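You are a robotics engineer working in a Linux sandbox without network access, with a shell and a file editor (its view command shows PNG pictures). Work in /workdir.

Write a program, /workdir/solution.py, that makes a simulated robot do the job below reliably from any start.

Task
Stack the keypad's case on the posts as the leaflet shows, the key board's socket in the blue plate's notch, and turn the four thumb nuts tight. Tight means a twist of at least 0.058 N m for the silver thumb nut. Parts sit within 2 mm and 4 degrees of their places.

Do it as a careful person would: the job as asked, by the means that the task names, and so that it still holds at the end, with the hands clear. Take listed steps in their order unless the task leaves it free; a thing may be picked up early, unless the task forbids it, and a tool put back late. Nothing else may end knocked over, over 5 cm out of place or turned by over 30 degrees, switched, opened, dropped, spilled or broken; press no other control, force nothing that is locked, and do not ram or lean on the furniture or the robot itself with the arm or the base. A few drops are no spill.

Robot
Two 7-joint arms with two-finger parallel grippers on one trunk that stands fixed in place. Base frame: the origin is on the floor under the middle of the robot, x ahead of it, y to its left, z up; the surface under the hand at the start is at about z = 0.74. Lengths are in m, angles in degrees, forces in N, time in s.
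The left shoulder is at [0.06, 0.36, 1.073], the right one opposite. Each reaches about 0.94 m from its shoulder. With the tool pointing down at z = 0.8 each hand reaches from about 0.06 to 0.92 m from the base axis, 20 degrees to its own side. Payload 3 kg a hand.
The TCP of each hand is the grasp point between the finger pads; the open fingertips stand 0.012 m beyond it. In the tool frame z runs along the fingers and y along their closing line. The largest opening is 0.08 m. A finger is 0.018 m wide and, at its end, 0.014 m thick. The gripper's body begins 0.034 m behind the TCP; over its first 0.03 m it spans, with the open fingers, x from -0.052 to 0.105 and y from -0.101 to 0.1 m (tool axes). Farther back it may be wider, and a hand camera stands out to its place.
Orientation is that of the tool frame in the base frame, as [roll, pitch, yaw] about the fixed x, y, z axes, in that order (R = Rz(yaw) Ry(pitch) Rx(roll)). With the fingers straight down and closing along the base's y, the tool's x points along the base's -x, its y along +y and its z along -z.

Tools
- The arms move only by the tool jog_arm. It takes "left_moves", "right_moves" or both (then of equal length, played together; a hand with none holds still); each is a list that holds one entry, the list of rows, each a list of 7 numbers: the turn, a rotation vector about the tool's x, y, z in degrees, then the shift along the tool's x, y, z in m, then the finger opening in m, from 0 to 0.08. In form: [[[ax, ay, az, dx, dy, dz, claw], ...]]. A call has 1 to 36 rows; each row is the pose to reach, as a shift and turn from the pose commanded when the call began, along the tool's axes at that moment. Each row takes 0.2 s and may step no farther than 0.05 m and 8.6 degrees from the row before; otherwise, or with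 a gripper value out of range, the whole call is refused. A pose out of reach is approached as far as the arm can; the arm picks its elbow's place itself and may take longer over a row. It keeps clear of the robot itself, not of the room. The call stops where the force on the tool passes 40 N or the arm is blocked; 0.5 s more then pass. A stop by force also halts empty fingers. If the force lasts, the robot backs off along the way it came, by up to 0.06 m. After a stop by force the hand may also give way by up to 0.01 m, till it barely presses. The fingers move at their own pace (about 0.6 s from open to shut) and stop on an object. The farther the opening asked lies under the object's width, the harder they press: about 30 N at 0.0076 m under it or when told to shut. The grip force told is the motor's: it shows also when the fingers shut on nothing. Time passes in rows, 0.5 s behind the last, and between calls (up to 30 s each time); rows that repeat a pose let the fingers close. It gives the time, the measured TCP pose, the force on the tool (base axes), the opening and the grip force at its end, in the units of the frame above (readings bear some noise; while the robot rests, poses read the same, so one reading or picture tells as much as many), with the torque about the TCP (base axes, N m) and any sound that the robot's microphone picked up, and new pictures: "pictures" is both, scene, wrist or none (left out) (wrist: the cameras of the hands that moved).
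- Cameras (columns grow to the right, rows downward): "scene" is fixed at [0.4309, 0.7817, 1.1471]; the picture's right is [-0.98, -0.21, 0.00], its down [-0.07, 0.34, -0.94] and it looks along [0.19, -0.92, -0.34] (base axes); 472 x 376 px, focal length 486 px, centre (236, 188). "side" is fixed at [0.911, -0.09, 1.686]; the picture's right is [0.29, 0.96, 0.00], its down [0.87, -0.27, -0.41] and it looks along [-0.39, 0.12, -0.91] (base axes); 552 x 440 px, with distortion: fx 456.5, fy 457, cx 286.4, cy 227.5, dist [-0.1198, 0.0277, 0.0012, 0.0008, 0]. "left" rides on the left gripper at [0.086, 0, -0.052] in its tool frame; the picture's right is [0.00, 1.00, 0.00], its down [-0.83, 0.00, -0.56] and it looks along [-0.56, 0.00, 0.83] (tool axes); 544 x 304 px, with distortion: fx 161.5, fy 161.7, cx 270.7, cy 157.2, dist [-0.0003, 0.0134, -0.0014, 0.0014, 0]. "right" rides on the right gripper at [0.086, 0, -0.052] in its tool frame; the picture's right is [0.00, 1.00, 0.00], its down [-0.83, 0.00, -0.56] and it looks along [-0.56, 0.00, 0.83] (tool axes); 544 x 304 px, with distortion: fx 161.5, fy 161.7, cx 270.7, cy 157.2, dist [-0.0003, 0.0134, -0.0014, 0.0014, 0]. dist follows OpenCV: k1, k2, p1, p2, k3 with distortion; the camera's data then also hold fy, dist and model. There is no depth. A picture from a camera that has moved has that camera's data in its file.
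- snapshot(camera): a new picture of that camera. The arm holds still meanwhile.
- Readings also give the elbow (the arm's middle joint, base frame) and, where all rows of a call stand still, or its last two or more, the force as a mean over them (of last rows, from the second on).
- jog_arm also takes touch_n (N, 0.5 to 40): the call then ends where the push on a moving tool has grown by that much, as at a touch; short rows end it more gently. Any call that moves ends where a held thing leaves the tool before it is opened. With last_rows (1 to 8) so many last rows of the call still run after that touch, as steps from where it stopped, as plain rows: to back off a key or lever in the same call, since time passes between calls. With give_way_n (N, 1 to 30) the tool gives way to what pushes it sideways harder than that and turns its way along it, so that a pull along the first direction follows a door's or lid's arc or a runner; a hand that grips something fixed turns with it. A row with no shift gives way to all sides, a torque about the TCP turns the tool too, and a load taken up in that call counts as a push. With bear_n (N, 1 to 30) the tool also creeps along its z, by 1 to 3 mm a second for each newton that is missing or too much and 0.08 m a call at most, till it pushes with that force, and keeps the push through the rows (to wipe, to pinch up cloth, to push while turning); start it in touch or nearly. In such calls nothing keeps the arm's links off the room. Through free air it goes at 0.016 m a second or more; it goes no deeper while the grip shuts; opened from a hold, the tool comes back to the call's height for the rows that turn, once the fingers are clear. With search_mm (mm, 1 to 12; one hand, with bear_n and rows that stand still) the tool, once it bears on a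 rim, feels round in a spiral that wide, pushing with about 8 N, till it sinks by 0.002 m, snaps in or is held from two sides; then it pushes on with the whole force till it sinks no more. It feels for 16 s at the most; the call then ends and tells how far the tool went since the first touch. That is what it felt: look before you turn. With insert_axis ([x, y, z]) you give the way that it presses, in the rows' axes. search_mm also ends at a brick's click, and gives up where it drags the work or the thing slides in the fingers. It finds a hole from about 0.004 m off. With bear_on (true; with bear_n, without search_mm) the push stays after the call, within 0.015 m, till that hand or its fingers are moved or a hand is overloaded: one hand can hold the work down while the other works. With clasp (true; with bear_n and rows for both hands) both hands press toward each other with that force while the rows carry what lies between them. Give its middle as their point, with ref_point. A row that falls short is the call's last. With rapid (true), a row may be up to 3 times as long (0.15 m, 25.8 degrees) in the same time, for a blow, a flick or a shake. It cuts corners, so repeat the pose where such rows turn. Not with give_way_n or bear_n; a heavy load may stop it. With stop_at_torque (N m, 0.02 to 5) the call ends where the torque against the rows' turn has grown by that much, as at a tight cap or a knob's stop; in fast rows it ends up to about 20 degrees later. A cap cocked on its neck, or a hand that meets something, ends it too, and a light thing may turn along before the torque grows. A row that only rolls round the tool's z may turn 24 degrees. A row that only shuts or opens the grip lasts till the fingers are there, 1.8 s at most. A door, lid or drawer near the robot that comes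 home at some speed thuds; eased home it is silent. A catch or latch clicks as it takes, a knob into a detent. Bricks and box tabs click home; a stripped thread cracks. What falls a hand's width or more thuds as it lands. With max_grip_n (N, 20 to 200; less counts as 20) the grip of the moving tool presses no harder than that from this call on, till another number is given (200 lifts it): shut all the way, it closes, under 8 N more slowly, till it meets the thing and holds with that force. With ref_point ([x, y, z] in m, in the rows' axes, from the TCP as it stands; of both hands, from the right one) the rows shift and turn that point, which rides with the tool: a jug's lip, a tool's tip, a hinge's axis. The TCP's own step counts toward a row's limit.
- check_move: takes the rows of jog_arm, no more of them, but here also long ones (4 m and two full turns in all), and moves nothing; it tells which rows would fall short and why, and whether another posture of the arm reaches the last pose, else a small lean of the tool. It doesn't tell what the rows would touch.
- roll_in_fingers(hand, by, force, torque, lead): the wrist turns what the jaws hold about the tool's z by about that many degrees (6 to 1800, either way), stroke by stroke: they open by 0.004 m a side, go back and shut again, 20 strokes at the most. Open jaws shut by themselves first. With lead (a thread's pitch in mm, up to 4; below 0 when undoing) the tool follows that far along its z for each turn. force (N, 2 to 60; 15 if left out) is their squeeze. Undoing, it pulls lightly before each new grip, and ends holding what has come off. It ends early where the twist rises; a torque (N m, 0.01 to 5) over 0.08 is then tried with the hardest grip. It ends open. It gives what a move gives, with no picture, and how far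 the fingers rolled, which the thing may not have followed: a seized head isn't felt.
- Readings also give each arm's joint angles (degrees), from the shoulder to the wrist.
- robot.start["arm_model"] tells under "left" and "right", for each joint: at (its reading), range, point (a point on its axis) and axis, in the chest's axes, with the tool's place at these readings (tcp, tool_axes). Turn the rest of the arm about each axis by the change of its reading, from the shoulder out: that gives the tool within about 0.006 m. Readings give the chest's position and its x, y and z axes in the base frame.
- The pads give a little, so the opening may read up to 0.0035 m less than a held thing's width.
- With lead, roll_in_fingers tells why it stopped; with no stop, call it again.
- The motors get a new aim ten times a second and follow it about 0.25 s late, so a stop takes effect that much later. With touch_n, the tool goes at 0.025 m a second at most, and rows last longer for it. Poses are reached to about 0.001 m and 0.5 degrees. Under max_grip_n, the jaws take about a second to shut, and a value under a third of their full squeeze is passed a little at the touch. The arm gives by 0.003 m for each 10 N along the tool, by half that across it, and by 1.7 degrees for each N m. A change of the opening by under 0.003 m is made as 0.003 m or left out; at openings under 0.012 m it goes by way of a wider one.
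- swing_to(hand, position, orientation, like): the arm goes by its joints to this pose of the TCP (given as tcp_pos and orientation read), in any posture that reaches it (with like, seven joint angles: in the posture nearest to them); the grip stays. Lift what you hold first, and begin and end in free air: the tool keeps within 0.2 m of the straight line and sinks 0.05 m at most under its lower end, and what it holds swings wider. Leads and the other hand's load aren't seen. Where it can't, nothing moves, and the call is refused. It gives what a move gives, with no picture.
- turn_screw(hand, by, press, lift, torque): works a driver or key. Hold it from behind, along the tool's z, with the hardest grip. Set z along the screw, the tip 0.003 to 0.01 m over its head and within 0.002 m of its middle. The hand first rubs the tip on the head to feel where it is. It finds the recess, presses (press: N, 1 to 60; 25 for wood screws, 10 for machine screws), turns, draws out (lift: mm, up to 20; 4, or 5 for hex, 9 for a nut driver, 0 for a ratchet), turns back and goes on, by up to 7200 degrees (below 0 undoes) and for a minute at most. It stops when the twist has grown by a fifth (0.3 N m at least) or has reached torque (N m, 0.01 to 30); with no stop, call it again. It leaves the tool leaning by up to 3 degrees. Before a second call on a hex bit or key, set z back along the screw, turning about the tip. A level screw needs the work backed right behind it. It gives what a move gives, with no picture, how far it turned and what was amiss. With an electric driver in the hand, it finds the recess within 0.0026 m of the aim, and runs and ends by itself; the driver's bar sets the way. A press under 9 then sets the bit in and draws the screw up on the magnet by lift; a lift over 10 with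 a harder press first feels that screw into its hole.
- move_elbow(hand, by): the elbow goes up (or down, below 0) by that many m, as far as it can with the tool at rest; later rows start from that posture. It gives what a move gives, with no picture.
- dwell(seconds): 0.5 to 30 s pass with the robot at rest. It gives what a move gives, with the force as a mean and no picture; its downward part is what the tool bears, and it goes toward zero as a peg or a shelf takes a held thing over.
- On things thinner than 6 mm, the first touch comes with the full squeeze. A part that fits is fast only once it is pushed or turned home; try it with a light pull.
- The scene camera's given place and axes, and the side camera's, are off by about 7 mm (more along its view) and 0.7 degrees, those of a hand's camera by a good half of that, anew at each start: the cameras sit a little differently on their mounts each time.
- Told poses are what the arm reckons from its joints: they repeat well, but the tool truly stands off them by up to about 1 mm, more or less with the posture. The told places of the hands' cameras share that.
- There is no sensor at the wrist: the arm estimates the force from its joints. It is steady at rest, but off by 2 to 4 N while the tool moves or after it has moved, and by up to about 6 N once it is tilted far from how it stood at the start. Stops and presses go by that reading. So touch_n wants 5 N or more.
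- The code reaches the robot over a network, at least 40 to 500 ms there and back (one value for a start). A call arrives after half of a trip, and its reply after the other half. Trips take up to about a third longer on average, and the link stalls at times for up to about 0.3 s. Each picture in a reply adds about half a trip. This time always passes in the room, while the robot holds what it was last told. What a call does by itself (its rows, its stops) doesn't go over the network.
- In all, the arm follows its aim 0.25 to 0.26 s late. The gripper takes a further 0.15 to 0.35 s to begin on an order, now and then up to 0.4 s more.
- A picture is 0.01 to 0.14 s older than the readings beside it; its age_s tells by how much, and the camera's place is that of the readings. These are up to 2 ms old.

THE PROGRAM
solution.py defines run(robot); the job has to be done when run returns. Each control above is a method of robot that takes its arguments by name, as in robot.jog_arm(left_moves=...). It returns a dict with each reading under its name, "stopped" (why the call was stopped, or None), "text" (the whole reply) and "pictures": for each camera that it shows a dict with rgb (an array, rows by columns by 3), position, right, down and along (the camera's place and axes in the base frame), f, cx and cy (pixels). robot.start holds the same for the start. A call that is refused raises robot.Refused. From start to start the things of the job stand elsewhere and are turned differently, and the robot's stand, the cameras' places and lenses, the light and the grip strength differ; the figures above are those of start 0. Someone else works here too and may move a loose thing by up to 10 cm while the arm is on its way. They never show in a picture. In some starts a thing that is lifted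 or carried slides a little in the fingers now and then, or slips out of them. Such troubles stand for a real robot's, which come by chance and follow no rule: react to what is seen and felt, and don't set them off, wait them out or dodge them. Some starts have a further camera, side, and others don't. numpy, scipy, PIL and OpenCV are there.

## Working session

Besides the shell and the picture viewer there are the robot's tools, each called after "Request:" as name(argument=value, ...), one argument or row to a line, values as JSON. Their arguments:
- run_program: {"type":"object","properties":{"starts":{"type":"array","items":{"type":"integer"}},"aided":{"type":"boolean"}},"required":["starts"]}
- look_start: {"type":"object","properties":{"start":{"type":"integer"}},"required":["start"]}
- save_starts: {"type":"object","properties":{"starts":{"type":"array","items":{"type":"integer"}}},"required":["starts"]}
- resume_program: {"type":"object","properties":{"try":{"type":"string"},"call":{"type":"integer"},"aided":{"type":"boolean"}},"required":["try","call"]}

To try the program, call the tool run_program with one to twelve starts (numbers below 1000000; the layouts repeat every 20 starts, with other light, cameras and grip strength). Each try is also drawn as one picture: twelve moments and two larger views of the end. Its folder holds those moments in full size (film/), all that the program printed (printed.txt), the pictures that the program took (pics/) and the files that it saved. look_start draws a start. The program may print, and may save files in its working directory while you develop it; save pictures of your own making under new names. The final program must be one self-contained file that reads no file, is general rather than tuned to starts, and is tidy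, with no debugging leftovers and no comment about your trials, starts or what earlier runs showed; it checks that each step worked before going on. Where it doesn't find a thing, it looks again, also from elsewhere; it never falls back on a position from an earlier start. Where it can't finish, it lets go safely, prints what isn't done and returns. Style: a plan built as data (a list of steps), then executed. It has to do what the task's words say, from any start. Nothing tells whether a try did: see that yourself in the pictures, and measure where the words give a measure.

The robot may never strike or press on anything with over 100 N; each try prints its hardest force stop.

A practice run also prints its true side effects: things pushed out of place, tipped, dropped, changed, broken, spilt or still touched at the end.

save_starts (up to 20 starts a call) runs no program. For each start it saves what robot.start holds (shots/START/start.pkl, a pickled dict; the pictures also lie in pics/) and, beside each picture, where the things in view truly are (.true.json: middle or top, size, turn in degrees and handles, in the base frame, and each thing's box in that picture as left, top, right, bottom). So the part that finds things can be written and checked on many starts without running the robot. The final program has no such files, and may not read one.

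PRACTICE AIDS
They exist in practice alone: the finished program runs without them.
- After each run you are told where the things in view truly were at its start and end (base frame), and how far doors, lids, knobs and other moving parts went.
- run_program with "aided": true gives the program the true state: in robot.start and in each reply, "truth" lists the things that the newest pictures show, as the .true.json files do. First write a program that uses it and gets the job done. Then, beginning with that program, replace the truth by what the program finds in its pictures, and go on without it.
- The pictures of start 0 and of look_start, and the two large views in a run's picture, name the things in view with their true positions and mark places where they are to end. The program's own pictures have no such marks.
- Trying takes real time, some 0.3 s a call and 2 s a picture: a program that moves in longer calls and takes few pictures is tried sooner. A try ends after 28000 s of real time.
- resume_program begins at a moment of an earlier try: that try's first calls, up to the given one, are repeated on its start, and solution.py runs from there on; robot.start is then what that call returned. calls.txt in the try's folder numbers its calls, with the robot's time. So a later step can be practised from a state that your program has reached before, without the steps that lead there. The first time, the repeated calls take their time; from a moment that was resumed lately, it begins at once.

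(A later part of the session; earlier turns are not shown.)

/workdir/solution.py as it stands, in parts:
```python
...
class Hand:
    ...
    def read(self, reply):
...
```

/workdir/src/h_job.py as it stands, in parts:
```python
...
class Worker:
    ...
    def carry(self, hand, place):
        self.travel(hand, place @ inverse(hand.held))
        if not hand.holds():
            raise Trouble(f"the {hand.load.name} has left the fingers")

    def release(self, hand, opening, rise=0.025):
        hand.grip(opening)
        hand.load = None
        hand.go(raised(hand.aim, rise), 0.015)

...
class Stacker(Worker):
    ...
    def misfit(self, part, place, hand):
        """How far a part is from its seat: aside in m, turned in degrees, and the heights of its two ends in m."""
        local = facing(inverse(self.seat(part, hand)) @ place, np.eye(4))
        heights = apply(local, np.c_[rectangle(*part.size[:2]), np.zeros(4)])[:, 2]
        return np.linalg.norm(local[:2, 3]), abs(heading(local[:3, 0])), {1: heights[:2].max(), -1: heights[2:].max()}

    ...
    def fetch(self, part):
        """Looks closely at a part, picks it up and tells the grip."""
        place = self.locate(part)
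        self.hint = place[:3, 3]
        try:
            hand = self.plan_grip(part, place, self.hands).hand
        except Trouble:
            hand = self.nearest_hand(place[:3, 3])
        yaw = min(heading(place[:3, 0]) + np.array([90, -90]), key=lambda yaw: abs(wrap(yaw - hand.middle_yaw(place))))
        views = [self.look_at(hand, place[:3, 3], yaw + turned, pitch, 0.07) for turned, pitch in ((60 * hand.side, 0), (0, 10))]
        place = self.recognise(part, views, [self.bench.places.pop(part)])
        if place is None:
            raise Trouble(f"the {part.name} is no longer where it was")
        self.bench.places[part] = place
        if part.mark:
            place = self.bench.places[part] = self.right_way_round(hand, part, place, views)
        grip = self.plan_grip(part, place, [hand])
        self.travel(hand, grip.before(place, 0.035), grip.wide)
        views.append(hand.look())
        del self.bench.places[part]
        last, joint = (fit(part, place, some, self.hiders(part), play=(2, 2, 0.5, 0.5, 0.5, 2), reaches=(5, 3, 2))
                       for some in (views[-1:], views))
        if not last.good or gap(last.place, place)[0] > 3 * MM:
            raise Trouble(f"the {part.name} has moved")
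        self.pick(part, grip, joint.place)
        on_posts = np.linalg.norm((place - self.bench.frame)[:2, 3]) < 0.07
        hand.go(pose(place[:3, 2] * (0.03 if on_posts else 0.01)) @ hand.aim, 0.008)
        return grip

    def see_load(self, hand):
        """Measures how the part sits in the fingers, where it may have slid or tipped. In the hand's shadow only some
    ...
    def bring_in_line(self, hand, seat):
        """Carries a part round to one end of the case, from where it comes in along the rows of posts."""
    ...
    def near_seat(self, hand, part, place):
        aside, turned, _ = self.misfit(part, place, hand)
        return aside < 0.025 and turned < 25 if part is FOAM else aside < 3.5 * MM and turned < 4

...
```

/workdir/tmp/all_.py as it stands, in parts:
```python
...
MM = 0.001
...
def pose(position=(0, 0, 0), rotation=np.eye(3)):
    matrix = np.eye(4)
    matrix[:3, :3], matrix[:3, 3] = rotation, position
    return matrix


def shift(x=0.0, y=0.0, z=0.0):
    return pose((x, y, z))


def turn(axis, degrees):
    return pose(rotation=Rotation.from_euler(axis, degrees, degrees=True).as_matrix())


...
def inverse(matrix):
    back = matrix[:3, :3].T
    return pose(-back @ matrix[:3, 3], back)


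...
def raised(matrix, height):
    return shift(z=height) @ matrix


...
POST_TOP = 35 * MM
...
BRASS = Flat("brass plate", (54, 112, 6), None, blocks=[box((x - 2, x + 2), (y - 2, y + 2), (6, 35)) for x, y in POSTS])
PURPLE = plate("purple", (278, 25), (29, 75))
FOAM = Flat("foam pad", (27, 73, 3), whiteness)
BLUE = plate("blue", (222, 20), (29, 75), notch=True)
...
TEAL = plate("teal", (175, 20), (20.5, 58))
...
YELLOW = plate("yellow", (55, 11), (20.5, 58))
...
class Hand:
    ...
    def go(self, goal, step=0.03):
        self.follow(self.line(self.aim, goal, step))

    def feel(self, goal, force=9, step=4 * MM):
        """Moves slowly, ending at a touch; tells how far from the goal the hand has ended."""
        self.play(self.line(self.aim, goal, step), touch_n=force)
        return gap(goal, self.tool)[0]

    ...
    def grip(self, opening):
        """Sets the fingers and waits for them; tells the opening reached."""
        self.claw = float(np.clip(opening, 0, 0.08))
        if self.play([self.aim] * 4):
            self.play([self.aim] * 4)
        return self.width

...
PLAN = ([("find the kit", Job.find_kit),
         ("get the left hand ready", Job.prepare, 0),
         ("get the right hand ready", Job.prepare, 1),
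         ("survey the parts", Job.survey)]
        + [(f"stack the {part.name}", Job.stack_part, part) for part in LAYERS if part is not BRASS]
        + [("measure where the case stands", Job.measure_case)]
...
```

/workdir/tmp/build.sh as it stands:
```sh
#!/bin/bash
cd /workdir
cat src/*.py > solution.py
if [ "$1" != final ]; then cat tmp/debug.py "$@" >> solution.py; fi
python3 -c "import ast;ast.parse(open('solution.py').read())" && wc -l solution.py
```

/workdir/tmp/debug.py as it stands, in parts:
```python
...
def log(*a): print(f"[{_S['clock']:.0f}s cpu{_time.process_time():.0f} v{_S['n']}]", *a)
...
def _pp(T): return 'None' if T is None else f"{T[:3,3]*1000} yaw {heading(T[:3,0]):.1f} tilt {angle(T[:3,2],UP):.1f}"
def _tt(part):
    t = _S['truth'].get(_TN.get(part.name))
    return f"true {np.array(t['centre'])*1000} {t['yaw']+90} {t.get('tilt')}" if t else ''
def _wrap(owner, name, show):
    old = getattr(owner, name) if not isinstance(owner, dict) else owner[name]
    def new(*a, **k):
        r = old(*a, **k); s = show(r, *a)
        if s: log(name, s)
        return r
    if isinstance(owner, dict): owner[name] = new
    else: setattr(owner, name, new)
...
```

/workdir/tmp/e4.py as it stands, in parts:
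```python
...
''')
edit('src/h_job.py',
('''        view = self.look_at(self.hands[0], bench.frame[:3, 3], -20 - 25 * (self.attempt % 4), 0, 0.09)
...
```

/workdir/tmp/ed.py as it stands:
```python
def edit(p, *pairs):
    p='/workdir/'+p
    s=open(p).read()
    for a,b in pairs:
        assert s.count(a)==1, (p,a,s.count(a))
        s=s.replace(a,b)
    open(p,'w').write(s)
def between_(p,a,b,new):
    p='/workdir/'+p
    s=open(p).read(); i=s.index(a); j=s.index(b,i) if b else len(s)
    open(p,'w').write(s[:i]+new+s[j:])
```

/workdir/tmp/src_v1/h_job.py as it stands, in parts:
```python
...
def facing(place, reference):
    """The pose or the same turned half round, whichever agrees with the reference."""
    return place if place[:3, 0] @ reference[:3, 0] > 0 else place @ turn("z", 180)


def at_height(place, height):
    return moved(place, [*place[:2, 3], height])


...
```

```bash
cd /workdir/tmp; cat > e5.py <<'EOF'
from ed import *
edit('src/h_job.py',
('''        on_posts = np.linalg.norm((place - self.bench.frame)[:2, 3]) < 0.07
        hand.go(pose(place[:3, 2] * (0.03 if on_posts else 0.01)) @ hand.aim, 0.008)
        return grip
''','''        self.lift_off(hand, part, joint.place)
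        return grip

    def lift_off(self, hand, part, place):
        """Draws a part off what it lies on. One that is cocked on the posts is first set level, lest it take them along."""
        if part is not FOAM and self.near_seat(hand, part, place):
            place = raised(facing(self.seat(part, hand), place), max(self.misfit(part, place, hand)[2].values()))
            hand.go(place @ inverse(hand.held), 2 * MM)
        by_posts = np.linalg.norm((place - self.bench.frame)[:2, 3]) < 0.07
        hand.go(pose(place[:3, 2] * (0.03 if by_posts else 0.01)) @ hand.aim, 0.008)
'''))
EOF
python3 e5.py; cat > t_jam.py <<'EOF'

# ---- development only: leaves plates cocked on the posts
_rng = np.random.default_rng(); _dropped = set()
_lower = Stacker.lower_onto_posts
def _lower2(self, grip):
    hand, part = grip.hand, grip.hand.load
    if part in (PURPLE, BLUE, TEAL, YELLOW) and part not in _dropped:
        _dropped.add(part)
        seat = facing(self.seat(part, hand), grip.goal); e = _rng.choice([-1, 1])
        over = at_height(seat, self.stack[hand][2, 3] + POST_TOP) @ shift(y=-0.049 * e) @ turn('x', 9 * e) @ shift(y=0.049 * e)
        self.bring_in_line(hand, seat)
        self.carry(hand, raised(over, 0.02)); self.see_load(hand)
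        hand.go(raised(over, 0.005) @ inverse(hand.held), 0.008)
        short = hand.feel(raised(over, -0.012) @ inverse(hand.held), step=2 * MM)
        log('DROP', part.name, f"short {short*1000:.1f}", _pp(hand.tool @ hand.held))
        self.hint = seat[:3, 3]
        return self.release(hand, grip.loose)
    return _lower(self, grip)
Stacker.lower_onto_posts = _lower2
_wrap(Stacker, 'lift_off', lambda r, s, h, part, P: f"{part.name} {_pp(P)} near {s.near_seat(h, part, P)} F {h.force} {_tt(BRASS)}")
_wrap(Stacker, 'find_kit', lambda r, s: f"{_pp(s.bench.frame)} {_tt(BRASS)} plates {len(s.bench.places) - 1}")
del PLAN[11:]
EOF
cd ..; tmp/build.sh tmp/t_jam.py
```

```text
1835 solution.py
```

Request:
run_program(
  starts=[304,383,352,203],
  aided=true,
)

```text
start 304: the program ran to its end; ended at 736 s after 408 calls; force stops 0; side effects: none; picture: runs/052_start304/film.png
truly, at the start (base frame, m): purple case plate middle [0.718, 0.131, 0.758], turned -90.0 degrees; blue case plate middle [0.802, -0.331, 0.758], turned -90.0 degrees; white key board middle [0.802, -0.011, 0.768], turned -90.0 degrees; teal case plate middle [0.634, -0.331, 0.758], turned -90.0 degrees; green case plate middle [0.802, 0.131, 0.758], turned -90.0 degrees; yellow case plate middle [0.802, -0.189, 0.758], turned -90.0 degrees; orange case plate middle [0.634, 0.131, 0.758], turned -90.0 degrees; red case plate middle [0.718, -0.331, 0.758], turned -90.0 degrees; grey foam pad middle [0.634, 0.004, 0.758], turned -90.0 degrees; silver thumb nut middle [0.614, -0.107, 0.756], turned -38.0 degrees; silver thumb nut middle [0.703, -0.001, 0.756], turned 172.0 degrees; silver thumb nut middle [0.624, -0.18, 0.756], turned -112.0 degrees; silver thumb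 nut middle [0.711, -0.197, 0.756], turned 170.0 degrees; brass bottom plate middle [0.718, -0.1, 0.767], turned -90.0 degrees; black kit board middle [0.718, -0.1, 0.749], turned -90.0 degrees; leaflet middle [0.98, -0.12, 0.873], turned -93.0 degrees
truly, at the end (base frame, m): purple case plate middle [0.719, -0.1, 0.758], turned -90.0 degrees; blue case plate middle [0.719, -0.1, 0.761], turned -90.0 degrees; white key board middle [0.719, -0.1, 0.773], turned -90.0 degrees; teal case plate middle [0.719, -0.1, 0.766], turned -90.0 degrees; green case plate middle [0.718, -0.1, 0.769], turned -90.0 degrees; yellow case plate middle [0.718, -0.1, 0.772], turned -90.0 degrees; orange case plate middle [0.634, 0.131, 0.758], turned -90.0 degrees; red case plate middle [0.718, -0.331, 0.758], turned -90.0 degrees; grey foam pad middle [0.719, -0.099, 0.758], turned -90.0 degrees; silver thumb nut middle [0.614, -0.107, 0.756], turned -38.0 degrees; silver thumb nut middle [0.703, -0.001, 0.756], turned 172.0 degrees; silver thumb nut middle [0.624, -0.18, 0.756], turned -112.0 degrees; silver thumb nut middle [0.711, -0.197, 0.756], turned 170.0 degrees; brass bottom plate middle [0.719, -0.1, 0.767], turned -90.0 degrees; black kit board middle [0.718, -0.1, 0.749], turned -90.0 degrees; leaflet middle [0.98, -0.12, 0.873], turned -93.0 degrees
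Trouble, trying to stack the purple plate: the left hand did not arrive: stopped in row 10 (left hand): the held thing left the tool; the commanded po
Done: the case is stacked and its four nuts are tight.

start 383: the program ran to its end; ended at 666 s after 356 calls; force stops 0; side effects: none; picture: runs/052_start383/film.png
truly, at the start (base frame, m): purple case plate middle [0.718, 0.331, 0.758], turned -90.0 degrees; blue case plate middle [0.802, -0.131, 0.758], turned -90.0 degrees; white key board middle [0.758, 0.214, 0.765], turned 178.0 degrees; teal case plate middle [0.634, -0.131, 0.758], turned -90.0 degrees; green case plate middle [0.802, 0.331, 0.758], turned -90.0 degrees; yellow case plate middle [0.802, 0.011, 0.758], turned -90.0 degrees; orange case plate middle [0.634, 0.331, 0.758], turned -90.0 degrees; red case plate middle [0.718, -0.131, 0.758], turned -90.0 degrees; grey foam pad middle [0.634, 0.204, 0.758], turned -90.0 degrees; silver thumb nut middle [0.67, 0.186, 0.756], turned -101.0 degrees; silver thumb nut middle [0.658, 0.07, 0.756], turned -111.0 degrees; silver thumb nut middle [0.672, -0.008, 0.756], turned 100.0 degrees; silver thumb nut middle [0.586, 0.219, 0.748], turned 85.0 degrees; brass bottom plate middle [0.718, 0.1, 0.767], turned -90.0 degrees; black kit board middle [0.718, 0.1, 0.749], turned -90.0 degrees
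truly, at the end (base frame, m): purple case plate middle [0.718, 0.099, 0.758], turned -90.0 degrees; blue case plate middle [0.718, 0.099, 0.761], turned -90.0 degrees; white key board middle [0.718, 0.099, 0.773], turned -90.0 degrees; teal case plate middle [0.718, 0.1, 0.766], turned -90.0 degrees; green case plate middle [0.718, 0.099, 0.769], turned -90.0 degrees; yellow case plate middle [0.718, 0.1, 0.772], turned -90.0 degrees; orange case plate middle [0.634, 0.331, 0.758], turned -90.0 degrees; red case plate middle [0.718, -0.131, 0.758], turned -90.0 degrees; grey foam pad middle [0.718, 0.099, 0.758], turned -90.0 degrees; silver thumb nut middle [0.67, 0.186, 0.756], turned -101.0 degrees; silver thumb nut middle [0.658, 0.07, 0.756], turned -111.0 degrees; silver thumb nut middle [0.672, -0.008, 0.756], turned 100.0 degrees; silver thumb nut middle [0.586, 0.219, 0.748], turned 85.0 degrees; brass bottom plate middle [0.718, 0.1, 0.767], turned -90.0 degrees; black kit board middle [0.718, 0.1, 0.749], turned -90.0 degrees; leaflet middle [0.96, 0.085, 0.873], turned -87.0 degrees
Trouble, trying to find the kit: the nest is not to be seen
Trouble, trying to stack the purple plate: the left hand did not arrive: it is 5 mm and 0 degrees off
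Done: the case is stacked and its four nuts are tight.

start 352: the program ran to its end; ended at 754 s after 434 calls; force stops 0; side effects: none; picture: runs/052_start352/film.png
truly, at the start (base frame, m): purple case plate middle [0.518, 0.181, 0.758], turned -90.0 degrees; blue case plate middle [0.602, -0.281, 0.758], turned -90.0 degrees; white key board middle [0.643, 0.038, 0.759], turned 90.0 degrees; teal case plate middle [0.434, -0.281, 0.758], turned -90.0 degrees; green case plate middle [0.602, 0.181, 0.758], turned -90.0 degrees; yellow case plate middle [0.602, -0.139, 0.758], turned -90.0 degrees; orange case plate middle [0.434, 0.181, 0.758], turned -90.0 degrees; red case plate middle [0.518, -0.281, 0.758], turned -90.0 degrees; grey foam pad middle [0.434, 0.054, 0.758], turned -90.0 degrees; silver thumb nut middle [0.424, -0.07, 0.756], turned 20.0 degrees; silver thumb nut middle [0.514, 0.081, 0.756], turned -177.0 degrees; silver thumb nut middle [0.542, 0.037, 0.756], turned 87.0 degrees; silver thumb nut middle [0.531, -0.186, 0.756], turned -178.0 degrees; brass bottom plate middle [0.518, -0.05, 0.767], turned -90.0 degrees; black kit board middle [0.518, -0.05, 0.749], turned -90.0 degrees; leaflet middle [0.787, -0.076, 0.873], turned -88.0 degrees
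truly, at the end (base frame, m): purple case plate middle [0.518, -0.049, 0.758], turned -90.0 degrees; blue case plate middle [0.519, -0.049, 0.761], turned -90.0 degrees; white key board middle [0.519, -0.049, 0.773], turned -90.0 degrees; teal case plate middle [0.518, -0.049, 0.766], turned -90.0 degrees; green case plate middle [0.518, -0.05, 0.769], turned -90.0 degrees; yellow case plate middle [0.519, -0.05, 0.772], turned -90.0 degrees; orange case plate middle [0.434, 0.181, 0.758], turned -90.0 degrees; red case plate middle [0.518, -0.281, 0.758], turned -90.0 degrees; grey foam pad middle [0.518, -0.05, 0.758], turned -91.0 degrees; silver thumb nut middle [0.424, -0.07, 0.756], turned 20.0 degrees; silver thumb nut middle [0.514, 0.081, 0.756], turned -177.0 degrees; silver thumb nut middle [0.542, 0.037, 0.756], turned 87.0 degrees; silver thumb nut middle [0.531, -0.186, 0.756], turned -178.0 degrees; brass bottom plate middle [0.518, -0.049, 0.767], turned -90.0 degrees; black kit board middle [0.518, -0.05, 0.749], turned -90.0 degrees; leaflet middle [0.787, -0.076, 0.873], turned -88.0 degrees
Done: the case is stacked and its four nuts are tight.

start 203: the program ran to its end; ended at 807 s after 434 calls; force stops 0; side effects: none; picture: runs/052_start203/film.png
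truly, at the start (base frame, m): purple case plate middle [0.718, 0.331, 0.758], turned -90.0 degrees; blue case plate middle [0.802, -0.131, 0.758], turned -90.0 degrees; white key board middle [0.758, 0.214, 0.765], turned 178.0 degrees; teal case plate middle [0.634, -0.131, 0.758], turned -90.0 degrees; green case plate middle [0.802, 0.331, 0.758], turned -90.0 degrees; yellow case plate middle [0.802, 0.011, 0.758], turned -90.0 degrees; orange case plate middle [0.634, 0.331, 0.758], turned -90.0 degrees; red case plate middle [0.718, -0.131, 0.758], turned -90.0 degrees; grey foam pad middle [0.634, 0.204, 0.758], turned -90.0 degrees; silver thumb nut middle [0.67, 0.186, 0.756], turned -101.0 degrees; silver thumb nut middle [0.658, 0.07, 0.756], turned -111.0 degrees; silver thumb nut middle [0.672, -0.008, 0.756], turned 100.0 degrees; silver thumb nut middle [0.586, 0.218, 0.748], turned 85.0 degrees; brass bottom plate middle [0.718, 0.1, 0.767], turned -90.0 degrees; black kit board middle [0.718, 0.1, 0.749], turned -90.0 degrees; leaflet middle [0.956, 0.084, 0.873], turned -88.0 degrees
truly, at the end (base frame, m): purple case plate middle [0.718, 0.099, 0.758], turned -90.0 degrees; blue case plate middle [0.718, 0.099, 0.761], turned -90.0 degrees; white key board middle [0.719, 0.099, 0.773], turned -90.0 degrees; teal case plate middle [0.719, 0.099, 0.766], turned -90.0 degrees; green case plate middle [0.719, 0.1, 0.769], turned -90.0 degrees; yellow case plate middle [0.718, 0.099, 0.772], turned -90.0 degrees; orange case plate middle [0.634, 0.331, 0.758], turned -90.0 degrees; red case plate middle [0.718, -0.131, 0.758], turned -90.0 degrees; grey foam pad middle [0.718, 0.1, 0.758], turned -90.0 degrees; silver thumb nut middle [0.67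, 0.186, 0.756], turned -101.0 degrees; silver thumb nut middle [0.658, 0.07, 0.756], turned -111.0 degrees; silver thumb nut middle [0.672, -0.008, 0.756], turned 100.0 degrees; silver thumb nut middle [0.586, 0.218, 0.748], turned 85.0 degrees; brass bottom plate middle [0.719, 0.099, 0.767], turned -90.0 degrees; black kit board middle [0.718, 0.1, 0.749], turned -90.0 degrees; leaflet middle [0.965, 0.084, 0.873], turned -87.0 degrees
Done: the case is stacked and its four nuts are tight.
```

```bash
cd /workdir; for s in 304 383 352 203; do echo "== $s"; grep "DROP\|Trouble\|find_kit\|lift_off.*near True\|settle.*False\|calibrate" runs/052_start$s/log.txt | sed 's/cpu[0-9]* //; s/the commanded pose.*//' | cut -c1-170; grep -A4 DROP runs/052_start$s/log.txt | grep recognise | awk '{printf "%s tilt %s; ", $5, $NF} END{print ""}'; done; grep -B6 -A6 "5 mm and 0" runs/052_start383/log.txt | sed 's/cpu[0-9]* //' | cut -c1-200
```

```text
== 304
[57s v9] calibrate left [ 3.6   4.71 -2.72] [-0.15 -0.09 -0.34]
[112s v16] calibrate right [-2.83  4.72 -3.39] [-0.17  0.91  0.33]
Trouble, trying to stack the purple plate: the left hand did not arrive: stopped in row 10 (left hand): the held thing left the tool; 
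[344s v48] DROP blue plate short 0.6 [ 718.92 -100.62  779.55] yaw -0.1 tilt 9.0
[427s v54] settle blue plate False stack [ 718.78 -100.12  749.5 ] yaw -0.1 tilt 0.0 true [ 719. -101.  774.] 0.0 14
[446s v57] lift_off blue plate [ 718.85 -101.52  772.19] yaw -0.1 tilt 14.0 near True F [ 0.6 -1.  -1. ] true [ 719. -100.  767.] 0.0 0
[529s v72] DROP teal plate short 0.5 [ 718.62 -101.96  779.74] yaw 0.3 tilt 9.1
[613s v78] settle teal plate False stack [ 718.73 -101.17  749.5 ] yaw 0.3 tilt 0.0 true [ 719. -100.  776.] 0.0 11
[633s v81] lift_off teal plate [ 719.1  -100.96  773.86] yaw 0.0 tilt 11.4 near True F [-1.2 -0.1 -1.2] true [ 719. -100.  767.] 0.0 0
[728s v94] DROP yellow plate short 0.6 [ 718.74 -101.52  779.94] yaw 0.3 tilt 8.9
blue tilt 10; blue tilt 14; teal tilt 10; teal tilt 11; yellow tilt 0; 
== 383
Trouble, trying to find the kit: the nest is not to be seen
[66s v11] calibrate left [-1.45 -0.23 -4.09] [-0.33 -0.22 -0.49]
[122s v18] calibrate right [-0.8   1.55  5.29] [-0.23  0.03  0.02]
[200s v32] DROP purple plate short 0.7 [717.88 100.06 781.3 ] yaw 0.1 tilt 9.3
Trouble, trying to stack the purple plate: the left hand did not arrive: it is 5 mm and 0 degrees off
[321s v40] settle purple plate False stack [717.56  99.96 750.7 ] yaw 0.2 tilt 0.0 true [719.  98. 773.] 0.0 15
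[342s v43] lift_off purple plate [718.54  98.36 771.95] yaw -0.5 tilt 15.7 near True F [-2.1 -1.   0. ] true [718. 100. 767.] 0.0 0
[453s v56] DROP blue plate short 9.7 [718.48  98.89 790.3 ] yaw 0.2 tilt 8.8
[529s v68] DROP teal plate short 10.2 [718.34  98.29 791.55] yaw 0.4 tilt 8.8
[658s v80] DROP yellow plate short 1.2 [718.35  99.91 781.22] yaw -0.1 tilt 9.0
purple tilt 9; blue tilt 0; key tilt 5; teal tilt 0; yellow tilt 0; 
== 352
[54s v9] calibrate left [ 3.23  2.47 -6.23] [0.12 0.11 0.14]
[105s v16] calibrate right [-3.78 -1.78  3.89] [-0.26 -0.53 -0.29]
[178s v30] DROP purple plate short 0.7 [518.55 -50.44 780.42] yaw 0.3 tilt 9.3
[258s v36] settle purple plate False stack [518.53 -49.82 750.4 ] yaw 0.1 tilt 0.0 true [519. -52. 773.] 0.0 15
[277s v39] lift_off purple plate [519.08 -51.25 772.14] yaw -0.3 tilt 15.5 near True F [-0.5  0.4 -0.8] true [518. -50. 767.] 0.0 0
[387s v52] DROP blue plate short 0.5 [518.22 -48.76 781.53] yaw -0.0 tilt 9.2
[467s v58] settle blue plate False stack [518.2 -49.1 750.4] yaw 0.1 tilt 0.0 true [518. -48. 774.] 0.0 14
[484s v61] lift_off blue plate [518.4  -48.34 773.13] yaw 0.3 tilt 13.4 near True F [-1.3  1.2  0. ] true [518. -49. 767.] 0.0 0
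[568s v74] DROP teal plate short 0.3 [518.96 -49.39 781.08] yaw 0.4 tilt 9.2
[646s v80] settle teal plate False stack [518.94 -48.51 750.4 ] yaw 0.3 tilt 0.0 true [519. -50. 776.] 0.0 11
[665s v83] lift_off teal plate [519.36 -49.38 775.19] yaw 0.1 tilt 10.7 near True F [-0.2 -0.1 -0.8] true [519. -49. 767.] 0.0 0
[747s v96] DROP yellow plate short 0.5 [518.58 -48.85 780.84] yaw 0.1 tilt 9.2
purple tilt 10; purple tilt 15; blue tilt 11; blue tilt 14; teal tilt 11; teal tilt 11; yellow tilt 0; 
== 203
[58s v9] calibrate left [ 2.86 -1.69  2.28] [-0.37  0.28 -0.05]
[115s v16] calibrate right [ 3.01 -2.66  2.04] [-0.03  0.41  0.02]
[197s v30] DROP purple plate short 0.9 [718.08 100.93 780.81] yaw 0.2 tilt 8.8
[284s v36] settle purple plate False stack [718.16 101.02 749.4 ] yaw 0.3 tilt 0.0 true [719.  98. 773.] 0.0 15
[304s v39] lift_off purple plate [719.18  99.42 771.03] yaw -0.2 tilt 15.6 near True F [-0.2 -0.2  0.3] true [719. 100. 767.] 0.0 0
[417s v52] DROP blue plate short 0.3 [718.35 100.54 781.46] yaw 0.2 tilt 9.0
[505s v58] settle blue plate False stack [718.16 100.08 750.62] yaw 0.1 tilt 0.0 true [718. 102. 774.] 0.0 14
[531s v61] lift_off blue plate [718.57 102.13 772.15] yaw 0.4 tilt 13.6 near True F [0.  2.1 0.7] true [719. 101. 767.] 0.0 0
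[609s v74] DROP teal plate short 0.5 [718.9  100.79 780.07] yaw 0.0 tilt 8.9
[693s v80] settle teal plate False stack [718.65  99.82 749.4 ] yaw 0.3 tilt 0.0 true [719. 100. 776.] 0.0 11
[713s v83] lift_off teal plate [719.41 100.41 774.  ] yaw 0.3 tilt 10.9 near True F [-1.5  0.8 -0.4] true [719. 100. 767.] 0.0 0
[798s v96] DROP yellow plate short 0.6 [718.94 100.37 780.5 ] yaw 0.5 tilt 9.2
purple tilt 11; purple tilt 15; blue tilt 14; teal tilt 10; teal tilt 11; yellow tilt 0; 
[192s v31] lift_off purple plate [717.64 330.75 757.79] yaw 0.1 tilt 0.5 near False F [-1.9  0.4 -1. ] true [718. 100. 767.] 0.0 0
[196s v32] fit purple plate [716.79  99.49 813.15] yaw 0.2 tilt 9.1 sup 0.73 n 199
[196s v32] see_load held [ 0.65 -0.17  8.4 ] [-126.93 -127.03    0.02] -> [716.92  99.43 813.3 ] yaw 0.1 tilt 9.1 true [717.  99. 813.] 0.0 9
[200s v32] DROP purple plate short 0.7 [717.88 100.06 781.3 ] yaw 0.1 tilt 9.3
[208s v34] recognise purple plate [717.63  99.86 776.37] yaw -0.1 tilt 9.2 true [718. 100. 777.] 0.0 9
[218s v34] touch left 786.5 expected 786.2
Trouble, trying to stack the purple plate: the left hand did not arrive: it is 5 mm and 0 degrees off
[239s v34] swing_back left [-4.3, -23.9, 1.0, 148.7, 0.5, 55.1, -3.6]
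[246s v36] recognise purple plate [716.94  98.78 772.43] yaw -0.2 tilt 14.9 true [718.  99. 773.] 0.0 15
[256s v36] touch left 787.6 expected 786.3
[267s v36] touch left 764.0 expected 764.3
[273s v38] recognise purple plate [717.52  98.66 772.05] yaw -0.4 tilt 15.1 true [718.  99. 773.] 0.0 15
[284s v38] touch left 787.7 expected 786.0
```

```bash
cd /workdir && tmp/build.sh final && wc solution.py && awk 'length>140' solution.py | head && python -c "import ast;ast.parse(open('solution.py').read())" && ls runs | tail -8
```

```text
1731 solution.py
 1731 11975 92051 solution.py
045_start124
045_start203
046_start124
046_start203
052_start203
052_start304
052_start352
052_start383
```

```bash
cd /workdir && sed -n 1,420p solution.py
```

```text
"""Stacks the keypad's case on its posts and turns the four thumb nuts tight.

All things are found with the hands' cameras, by fitting their outlines to the pictures; heights are felt with the
fingertips. PLAN, at the end, lists the steps. Each step checks its own result, and one that fails is begun anew from
what is then seen.
"""

from itertools import chain, product

import cv2
import numpy as np
from scipy.spatial.transform import Rotation

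MM = 0.001
UP = np.array([0.0, 0.0, 1.0])


class Trouble(Exception):
    """A step did not work; the message says what was seen or felt."""


# ---------------------------------------------------------------- poses (4 x 4 matrices)

def pose(position=(0, 0, 0), rotation=np.eye(3)):
    matrix = np.eye(4)
    matrix[:3, :3], matrix[:3, 3] = rotation, position
    return matrix


def shift(x=0.0, y=0.0, z=0.0):
    return pose((x, y, z))


def turn(axis, degrees):
    return pose(rotation=Rotation.from_euler(axis, degrees, degrees=True).as_matrix())


def twist(six):
    """A shift in m followed by a rotation vector in radians, as a pose."""
    return pose(six[:3], cv2.Rodrigues(np.asarray(six[3:6], float))[0])


def inverse(matrix):
    back = matrix[:3, :3].T
    return pose(-back @ matrix[:3, 3], back)


def apply(matrix, points):
    return np.asarray(points) @ matrix[:3, :3].T + matrix[:3, 3]


def moved(matrix, position):
    return pose(position, matrix[:3, :3])


def raised(matrix, height):
    return shift(z=height) @ matrix


def unit(vectors):
    return vectors / (np.linalg.norm(vectors, axis=-1, keepdims=True) + 1e-12)


def wrap(degrees):
    return (degrees + 180) % 360 - 180


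def heading(vector):
    return np.degrees(np.arctan2(vector[1], vector[0]))


def level(place):
    return pose(place[:3, 3]) @ turn("z", heading(place[:3, 0]))


def facing(place, reference):
    """The pose or the same turned half round, whichever agrees with the reference."""
    return place if place[:3, 0] @ reference[:3, 0] > 0 else place @ turn("z", 180)


def at_height(place, height):
    return moved(place, [*place[:2, 3], height])


def angle(a, b):
    return np.degrees(np.arccos(np.clip(unit(a) @ unit(b), -1, 1)))


def rotation_vector(matrix):
    return Rotation.from_matrix(matrix[:3, :3]).as_rotvec(degrees=True)


def between(a, b, share):
    step = inverse(a) @ b
    return a @ twist(share * np.r_[step[:3, 3], np.radians(rotation_vector(step))])


def gap(a, b):
    """Distance in m and angle in degrees between two poses."""
    return np.linalg.norm(a[:3, 3] - b[:3, 3]), np.linalg.norm(rotation_vector(inverse(a) @ b))


DOWN = turn("y", 180)


def tool_pose(position, yaw=0.0, pitch=0.0):
    """Fingers down; at yaw 0 the camera looks along +x, and a positive pitch raises the camera."""
    return pose(position) @ turn("z", yaw) @ turn("y", pitch) @ DOWN


def yaw_and_lean(tool):
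    """Splits a tool pose into its turn about the vertical and the lean that is left."""
    quaternion = Rotation.from_matrix((tool @ DOWN)[:3, :3]).as_quat()
    yaw = np.degrees(2 * np.arctan2(quaternion[2], quaternion[3]))
    return yaw, rotation_vector(tool @ DOWN @ turn("z", -yaw))


# ---------------------------------------------------------------- boxes

def box(x, y, z):
    """A box from its three ranges in mm, as (middle, half sizes) in m."""
    low, high = np.array([x, y, z], float).T * MM
    return (low + high) / 2, abs(high - low) / 2


def finger_boxes(opening):
    half = opening / 2 / MM
    return [box(x, (side * half, side * (half + thick)), z) for side in (1, -1)
            for x, thick, z in (((-9, 9), 14, (-6, 12)), ((-10, 10), 21, (-14, -6)), ((-11, 11), 27, (-46, -14)))]


HAND_BOXES = [box((-24, 24), (-101, 101), (-100, -40)), box((-52, 0), (-25, 25), (-100, -45)),
              box((72, 100), (-14, 14), (-70, -36)), box((0, 105), (-14, 14), (-100, -58))]


def box_distance(points, boxes):
    """The distance of each point from the nearest box; below zero inside one."""
    beyond = np.array([abs(points - middle) - half for middle, half in boxes])
    return (np.linalg.norm(np.maximum(beyond, 0), axis=2) + np.minimum(beyond.max(axis=2), 0)).min(axis=0)


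def within(frame, half, points):
    """Which points lie over the rectangle with these half sizes round the frame's origin."""
    return np.all(abs(apply(inverse(frame), points)[..., :2]) < half[:2], axis=-1)


def box_points(middle, half, spacing=4 * MM):
    """Points spread over a box's faces."""
    grid = np.stack(np.meshgrid(*[np.linspace(-1, 1, int(2 * h / spacing) + 2) for h in half]), -1).reshape(-1, 3)
    return middle + half * grid[abs(grid).max(axis=1) == 1]


def box_hides(eye, points, middle, half):
    """Which points lie behind the box, seen from the eye."""
    sight = points - eye + 1e-12
    crossings = np.array([(middle + side * half - eye) / sight for side in (1, -1)])
    enters, leaves = crossings.min(axis=0).max(axis=1), crossings.max(axis=0).min(axis=1)
    return (enters < leaves) & (enters < 1) & (leaves > 0)


# ---------------------------------------------------------------- pictures

CAMERA_MOUNT = shift(0.086, 0, -0.052) @ turn("y", -34.2) @ turn("z", 90)


class View:
    """One picture of a hand's camera, with the hand as it stood."""

    def __init__(self, picture, hand):
        self.hand = hand
        axes = np.column_stack([picture[axis] for axis in ("right", "down", "along")])
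        told = pose(picture["position"], Rotation.from_matrix(axes).as_matrix())
        self.tool = between(hand.tool, told @ inverse(CAMERA_MOUNT), 0.5)
        self.own_solids = [(self.tool, (middle, half + 1.5 * MM)) for middle, half in finger_boxes(hand.width) + HAND_BOXES[:1]]
        self.focal = np.array([picture["f"], picture.get("fy", picture["f"])])
        self.centre = np.array([picture["cx"], picture["cy"]])
        self.lens = np.array(picture.get("dist", np.zeros(5)), float)
        self.rgb = np.ascontiguousarray(picture["rgb"])
        self.size = np.array(self.rgb.shape[1::-1])

    @property
    def camera(self):
        return self.tool @ self.hand.mount

    def pixels(self, local):
        """Where points, given in the camera's frame, lie in the picture."""
        x, y = (np.clip(local[..., i] / np.maximum(local[..., 2], 1e-4), -3, 3) for i in (0, 1))
        k1, k2, p1, p2, k3 = self.lens
        r2 = x * x + y * y
        gain = 1 + r2 * (k1 + r2 * (k2 + r2 * k3))
        bent = [x * gain + 2 * p1 * x * y + p2 * (r2 + 2 * x * x), y * gain + p1 * (r2 + 2 * y * y) + 2 * p2 * x * y]
        return np.stack(bent, -1) * self.focal + self.centre

    def project(self, points):
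        return self.pixels(apply(inverse(self.camera), points))

    def shows(self, points, solids=()):
        """Which points lie in the picture and are hidden neither by the hand nor by the given (pose, box) pairs."""
        pixels = self.project(points)
        shown = np.all((pixels > 4) & (pixels < self.size - 5), axis=1)
        eye = self.camera[:3, 3]
        for frame, solid in self.own_solids + list(solids):
            back = inverse(frame)
            shown &= ~box_hides(apply(back, eye), apply(back, points), *solid)
        return shown

    def uncovered(self, solids):
        """An image that is 1 where neither the hand nor any of the (pose, box) pairs is seen, and 0 elsewhere."""
        image = np.ones(self.rgb.shape[:2], np.float32)
        image[[0, -1]] = image[:, [0, -1]] = 0
        for frame, (middle, half) in self.own_solids + list(solids):
            local = apply(inverse(self.camera) @ frame, box_points(middle, half + 0.7 * MM, spacing=0.02))
            local = local[local[:, 2] > 0.3 * np.linalg.norm(local, axis=1)]
            if len(local):
                cv2.fillConvexPoly(image, cv2.convexHull(np.round(self.pixels(local)).astype(np.int32)), 0)
        return image

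    def colours(self):
        return self.rgb.astype(np.float32)


def sample(image, pixels):
    """The image's values at pixel places of any array shape."""
    flat = pixels.reshape(-1, pixels.shape[-2], 2).astype(np.float32)
    values = cv2.remap(image, flat, None, cv2.INTER_LINEAR, borderMode=cv2.BORDER_REPLICATE)
    return values.reshape(pixels.shape[:-1] + image.shape[2:])


def tint(colours, hue, tolerance):
    """How strongly each pixel has a hue, in grey levels."""
    hsv = cv2.cvtColor(colours, cv2.COLOR_RGB2HSV)
    return hsv[..., 1] * hsv[..., 2] * np.exp(-0.5 * (wrap(hsv[..., 0] - hue) / tolerance) ** 4)


def whiteness(colours):
    return colours.min(axis=2)


# ---------------------------------------------------------------- fitting outlines to pictures

def polygon(corners, height, spacing=2.5, trim=1.5):
    """Edge samples (place, direction, outward normal) of a polygon given anticlockwise in mm; clockwise makes a hole."""
    samples = []
    for a, b in zip(corners, np.roll(corners, -1, axis=0)):
        length, (dx, dy) = np.linalg.norm(b - a), unit(b - a)
        for t in np.linspace(trim, length - trim, max(2, int((length - 2 * trim) / spacing) + 1)):
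            samples.append([np.r_[a + t * np.array([dx, dy]), height] * MM, (dx, dy, 0), (dy, -dx, 0)])
    return np.array(samples)


def rectangle(width, length):
    return np.array([[1, 1], [-1, 1], [-1, -1], [1, -1]]) * [width / 2, length / 2]


def circle(x, y, height, radius, count, side=1):
    """Edge samples of a disc, or with side -1 of a hole."""
    turns = np.arange(count) * 2 * np.pi / count
    out = np.column_stack([np.cos(turns), np.sin(turns), 0 * turns])
    return np.stack([(out * radius + [x, y, height]) * MM, np.cross(UP, out), side * out], axis=1)


class Sighting:
    """A shape in a view: finds the shape's edges in the picture near where a pose puts them. Where a side face shows,
    the light decides whether its upper or its lower edge stands out, so an edge may lie anywhere on that face."""

    def __init__(self, shape, view, solids=()):
        self.shape, self.view, self.solids = shape, view, list(solids)
        self.image = shape.paint(view.colours())

    def mark(self, local, reach):
        view, place = self.view, self.view.camera @ local
        eye = inverse(local)[:3, 3]
        edges, faces = self.shape.outline(eye)
        shown = view.shows(apply(place, edges[:, 0]), self.solids + [(place, b) for b in self.shape.blocks]) & (unit(eye)[2] > 0.15)
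        edges, half_down = edges[shown], faces[shown, None] * -UP / 2
        self.points, self.sides, self.found = edges[:, 0] + half_down, edges[:, 2], np.zeros(len(edges), bool)
        self.marks, self.normals, self.slack = np.zeros((len(edges), 2)), np.zeros((len(edges), 2)), np.zeros(len(edges))
        if not len(edges):
            return
        pixels, ahead, outside, lower = (view.pixels(apply(local, self.points + step))
                                         for step in (0, edges[:, 1] * 0.1 * MM, edges[:, 2] * 0.1 * MM, half_down))
        along = unit(ahead - pixels)
        normals = along[:, ::-1] * [1, -1]
        self.normals = normals * np.sign(np.sum(normals * (outside - pixels), axis=1, keepdims=True))
        self.slack = abs(np.sum((lower - pixels) * normals, axis=1))
        span = reach + min(np.ceil(self.slack.max()), 6) + 1.5
        offsets = np.arange(-span, span + 0.1, 0.5)
        lines = pixels[:, None] + self.normals[:, None] * offsets[:, None]
        profile = np.mean([sample(self.image, lines + along[:, None] * side) for side in (-1, 0, 1)], axis=0)
        fall = profile[:, :-4] - profile[:, 4:]
        offsets, rows = offsets[3:-3], np.arange(len(edges))
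        beyond = np.maximum(abs(offsets) - self.slack[:, None], 0) / reach
        peaks = np.where((fall[:, 1:-1] >= fall[:, :-2]) & (fall[:, 1:-1] > fall[:, 2:]) & (beyond <= 1), fall[:, 1:-1], 0)
        best = np.argmax(peaks * np.exp(-0.7 * beyond ** 2), axis=1)
        before, at, after = (fall[rows, best + i] for i in range(3))
        found = offsets[best] + np.clip(0.25 * (before - after) / np.minimum(before - 2 * at + after, -1e-6), -0.25, 0.25)
        self.marks = pixels + self.normals * found[:, None]
        self.found = peaks[rows, best] > max(self.shape.faintest, 0.2 * np.percentile(peaks[rows, best], 75))

    def misses(self, local, glow):
        """How far, in pixels, each found edge lies outside the outline."""
        outside = np.sum((self.marks - self.view.pixels(apply(local, self.points))) * self.normals, axis=1) - glow
        return (outside - 0.85 * np.clip(outside, -self.slack, self.slack))[self.found]


def align(sightings, arrange, spread, reaches):
    """Robust least squares on the edges. arrange(numbers) gives each sighting's shape in its camera's frame; the
    numbers start at zero and are expected within spread. One more number is the glow that makes bright faces look too
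    large. Tells the numbers, the share of the outline that is borne out both across and along, and how much shows."""
    spread = np.r_[spread, 0.3]
    numbers = np.zeros(len(spread))

    def residuals(trial):
        values = trial * spread
        return np.concatenate([s.misses(local, values[-1]) for s, local in zip(sightings, arrange(values[:-1]))])

    for reach in reaches:
        for sighting, local in zip(sightings, arrange((numbers * spread)[:-1])):
            sighting.mark(local, reach)
        errors = residuals(numbers)
        slopes = np.column_stack([(residuals(numbers + step) - errors) / 0.01 for step in np.eye(len(numbers)) * 0.01])
        change, scale = np.zeros(len(numbers)), max(0.5, reach / 4)
        for _ in range(4):
            weights = 1 / (1 + ((errors + slopes @ change) / scale) ** 2) / (2 * scale) ** 2
            normal = slopes.T @ (slopes * weights[:, None]) + np.eye(len(numbers))
            change = -np.linalg.solve(normal, slopes.T @ (weights * errors) + numbers)
        numbers = numbers + change
    sides = np.concatenate([s.sides[:, :2] for s in sightings]) ** 2
    agreed = sides[np.concatenate([s.found for s in sightings])][abs(residuals(numbers)) < 0.8]
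    return (numbers * spread)[:-1], np.sqrt(np.prod(agreed.sum(axis=0) / (sides.sum(axis=0) + 0.1))), len(sides)


# ---------------------------------------------------------------- the kit's flat parts (sizes in mm)

POSTS = [(20, 49), (20, -49), (-20, 49), (-20, -49)]
POST_TOP = 35 * MM
RAIL_TOP = 7 * MM
BOARD_THICKNESS = 10 * MM


class Flat:
    """A flat part. Its frame lies in the middle of its underside, x across it and y along it; stacked, x points back.
    paint turns a picture into an image that is bright on the part. mark is the x of a dark spot that tells its two ways
    round apart. blocks are boxes that stand on it, and bar is the width of a plate's end beside its window."""

    faintest = 7

    def __init__(self, name, size, paint, edges=(), blocks=(), mark=None, bar=None, rim=True):
        self.name, self.size, self.paint = name, np.array(size) * MM, paint
        self.blocks, self.mark, self.bar = list(blocks), mark, bar
        width, length, self.thickness = size[0], size[1], size[2] * MM
        self.edges = np.concatenate([polygon(rectangle(width, length), size[2], trim=width / 10)] * rim + list(edges))
        self.boxes = [box((-width / 2, width / 2), (-length / 2, length / 2), (0, size[2]))] + self.blocks

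    def outline(self, eye):
        """The top face's edges, and the height of the side face that shows under each."""
        return self.edges, self.thickness * (np.sum((eye - self.edges[:, 0]) * self.edges[:, 2], axis=1) > 0)


def plate(colour, hue, window, notch=False):
    holes = [circle(x, y, 3, 2.3, 6, -1) for x, y in POSTS]
    part = Flat(colour + " plate", (54, 112, 3), lambda colours: tint(colours, *hue),
                [polygon(rectangle(*window)[::-1], 3)] + holes, mark=21 if notch else None, bar=(112 - window[1]) / 2 * MM)
    if notch:
        part.edges = part.edges[(part.edges[:, 0, 0] < 0) | (abs(part.edges[:, 0, 1]) > 9 * MM)]
    return part


def nest_bars():
    edges = np.concatenate([polygon(rectangle(66, 98), 4), polygon(rectangle(40, 124), 4)])
    return edges[(abs(edges[:, 0, 0]) > 32.9 * MM) | (abs(edges[:, 0, 1]) > 61.9 * MM)]


NEST = Flat("nest", (66, 124, 4), lambda colours: tint(colours, 38, 22), [nest_bars()], rim=False)
BRASS = Flat("brass plate", (54, 112, 6), None, blocks=[box((x - 2, x + 2), (y - 2, y + 2), (6, 35)) for x, y in POSTS])
PURPLE = plate("purple", (278, 25), (29, 75))
FOAM = Flat("foam pad", (27, 73, 3), whiteness)
BLUE = plate("blue", (222, 20), (29, 75), notch=True)
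KEYS = [box((-6.8, 6.8), (-25.8, 25.8), (1.6, 12)), box((-9, 9), (-28, 28), (12, 24))]
KEY_BOARD = Flat("key board", (54, 112, 1.6), whiteness,
                 [circle(x, y, 1.6, 3.6, 10, -1) for x, y in POSTS] + [polygon(rectangle(14, 52)[::-1], 1.6)], KEYS, mark=19)
TEAL = plate("teal", (175, 20), (20.5, 58))
GREEN = plate("green", (120, 22), (20.5, 58))
YELLOW = plate("yellow", (55, 11), (20.5, 58))
ORANGE = plate("orange", (28, 11), (20.5, 58))
RED = plate("red", (2, 14), (20.5, 58))
PLATES = [PURPLE, BLUE, TEAL, GREEN, YELLOW, ORANGE, RED]


class Found:
    """A fitted pose. support is the share of the shown outline on which the pictures have an edge, shown the number of
    points on it, and whole the share of the outline that the best view shows."""

    def __init__(self, place, support, shown, whole):
        self.place, self.support, self.shown, self.whole = place, support, shown, whole
        self.good = shown >= 30 and support >= 0.6
        self.merit = support * shown / (shown + 30)


def fit(shape, guess, views, solids=(), play=(8, 8, 8, 10, 10, 10), reaches=(10, 6, 4, 2, 2)):
    """Fits a shape near a guess; play says how far it may be off, in mm along and degrees about its own axes."""
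    sightings = [Sighting(shape, view, solids) for view in views]
    guesses = [inverse(view.camera) @ guess for view in views]
    spread = np.r_[np.array(play[:3]) * MM, np.radians(play[3:])]
    numbers, support, shown = align(sightings, lambda six: [local @ twist(six) for local in guesses], spread, reaches)
    return Found(guess @ twist(numbers), support, shown, max(len(sighting.points) for sighting in sightings) / len(shape.edges))


class Overhead:
    """A level grid of points round a middle, onto which pictures are laid."""

    def __init__(self, middle, reach, step):
        self.step = step
        xs, ys = (middle[i] + np.arange(-reach[i], reach[i], step) for i in (0, 1))
        self.points = np.stack(np.meshgrid(xs, ys, middle[2:3], indexing="ij"), -1)[:, :, 0]

    def lay(self, view, image, solids=()):
        """The image on the grid, and where the view shows the grid clear of the hand and the solids."""
        pixels = view.project(self.points)
        return sample(image, pixels), sample(view.uncovered(solids), pixels) > 0.99
```

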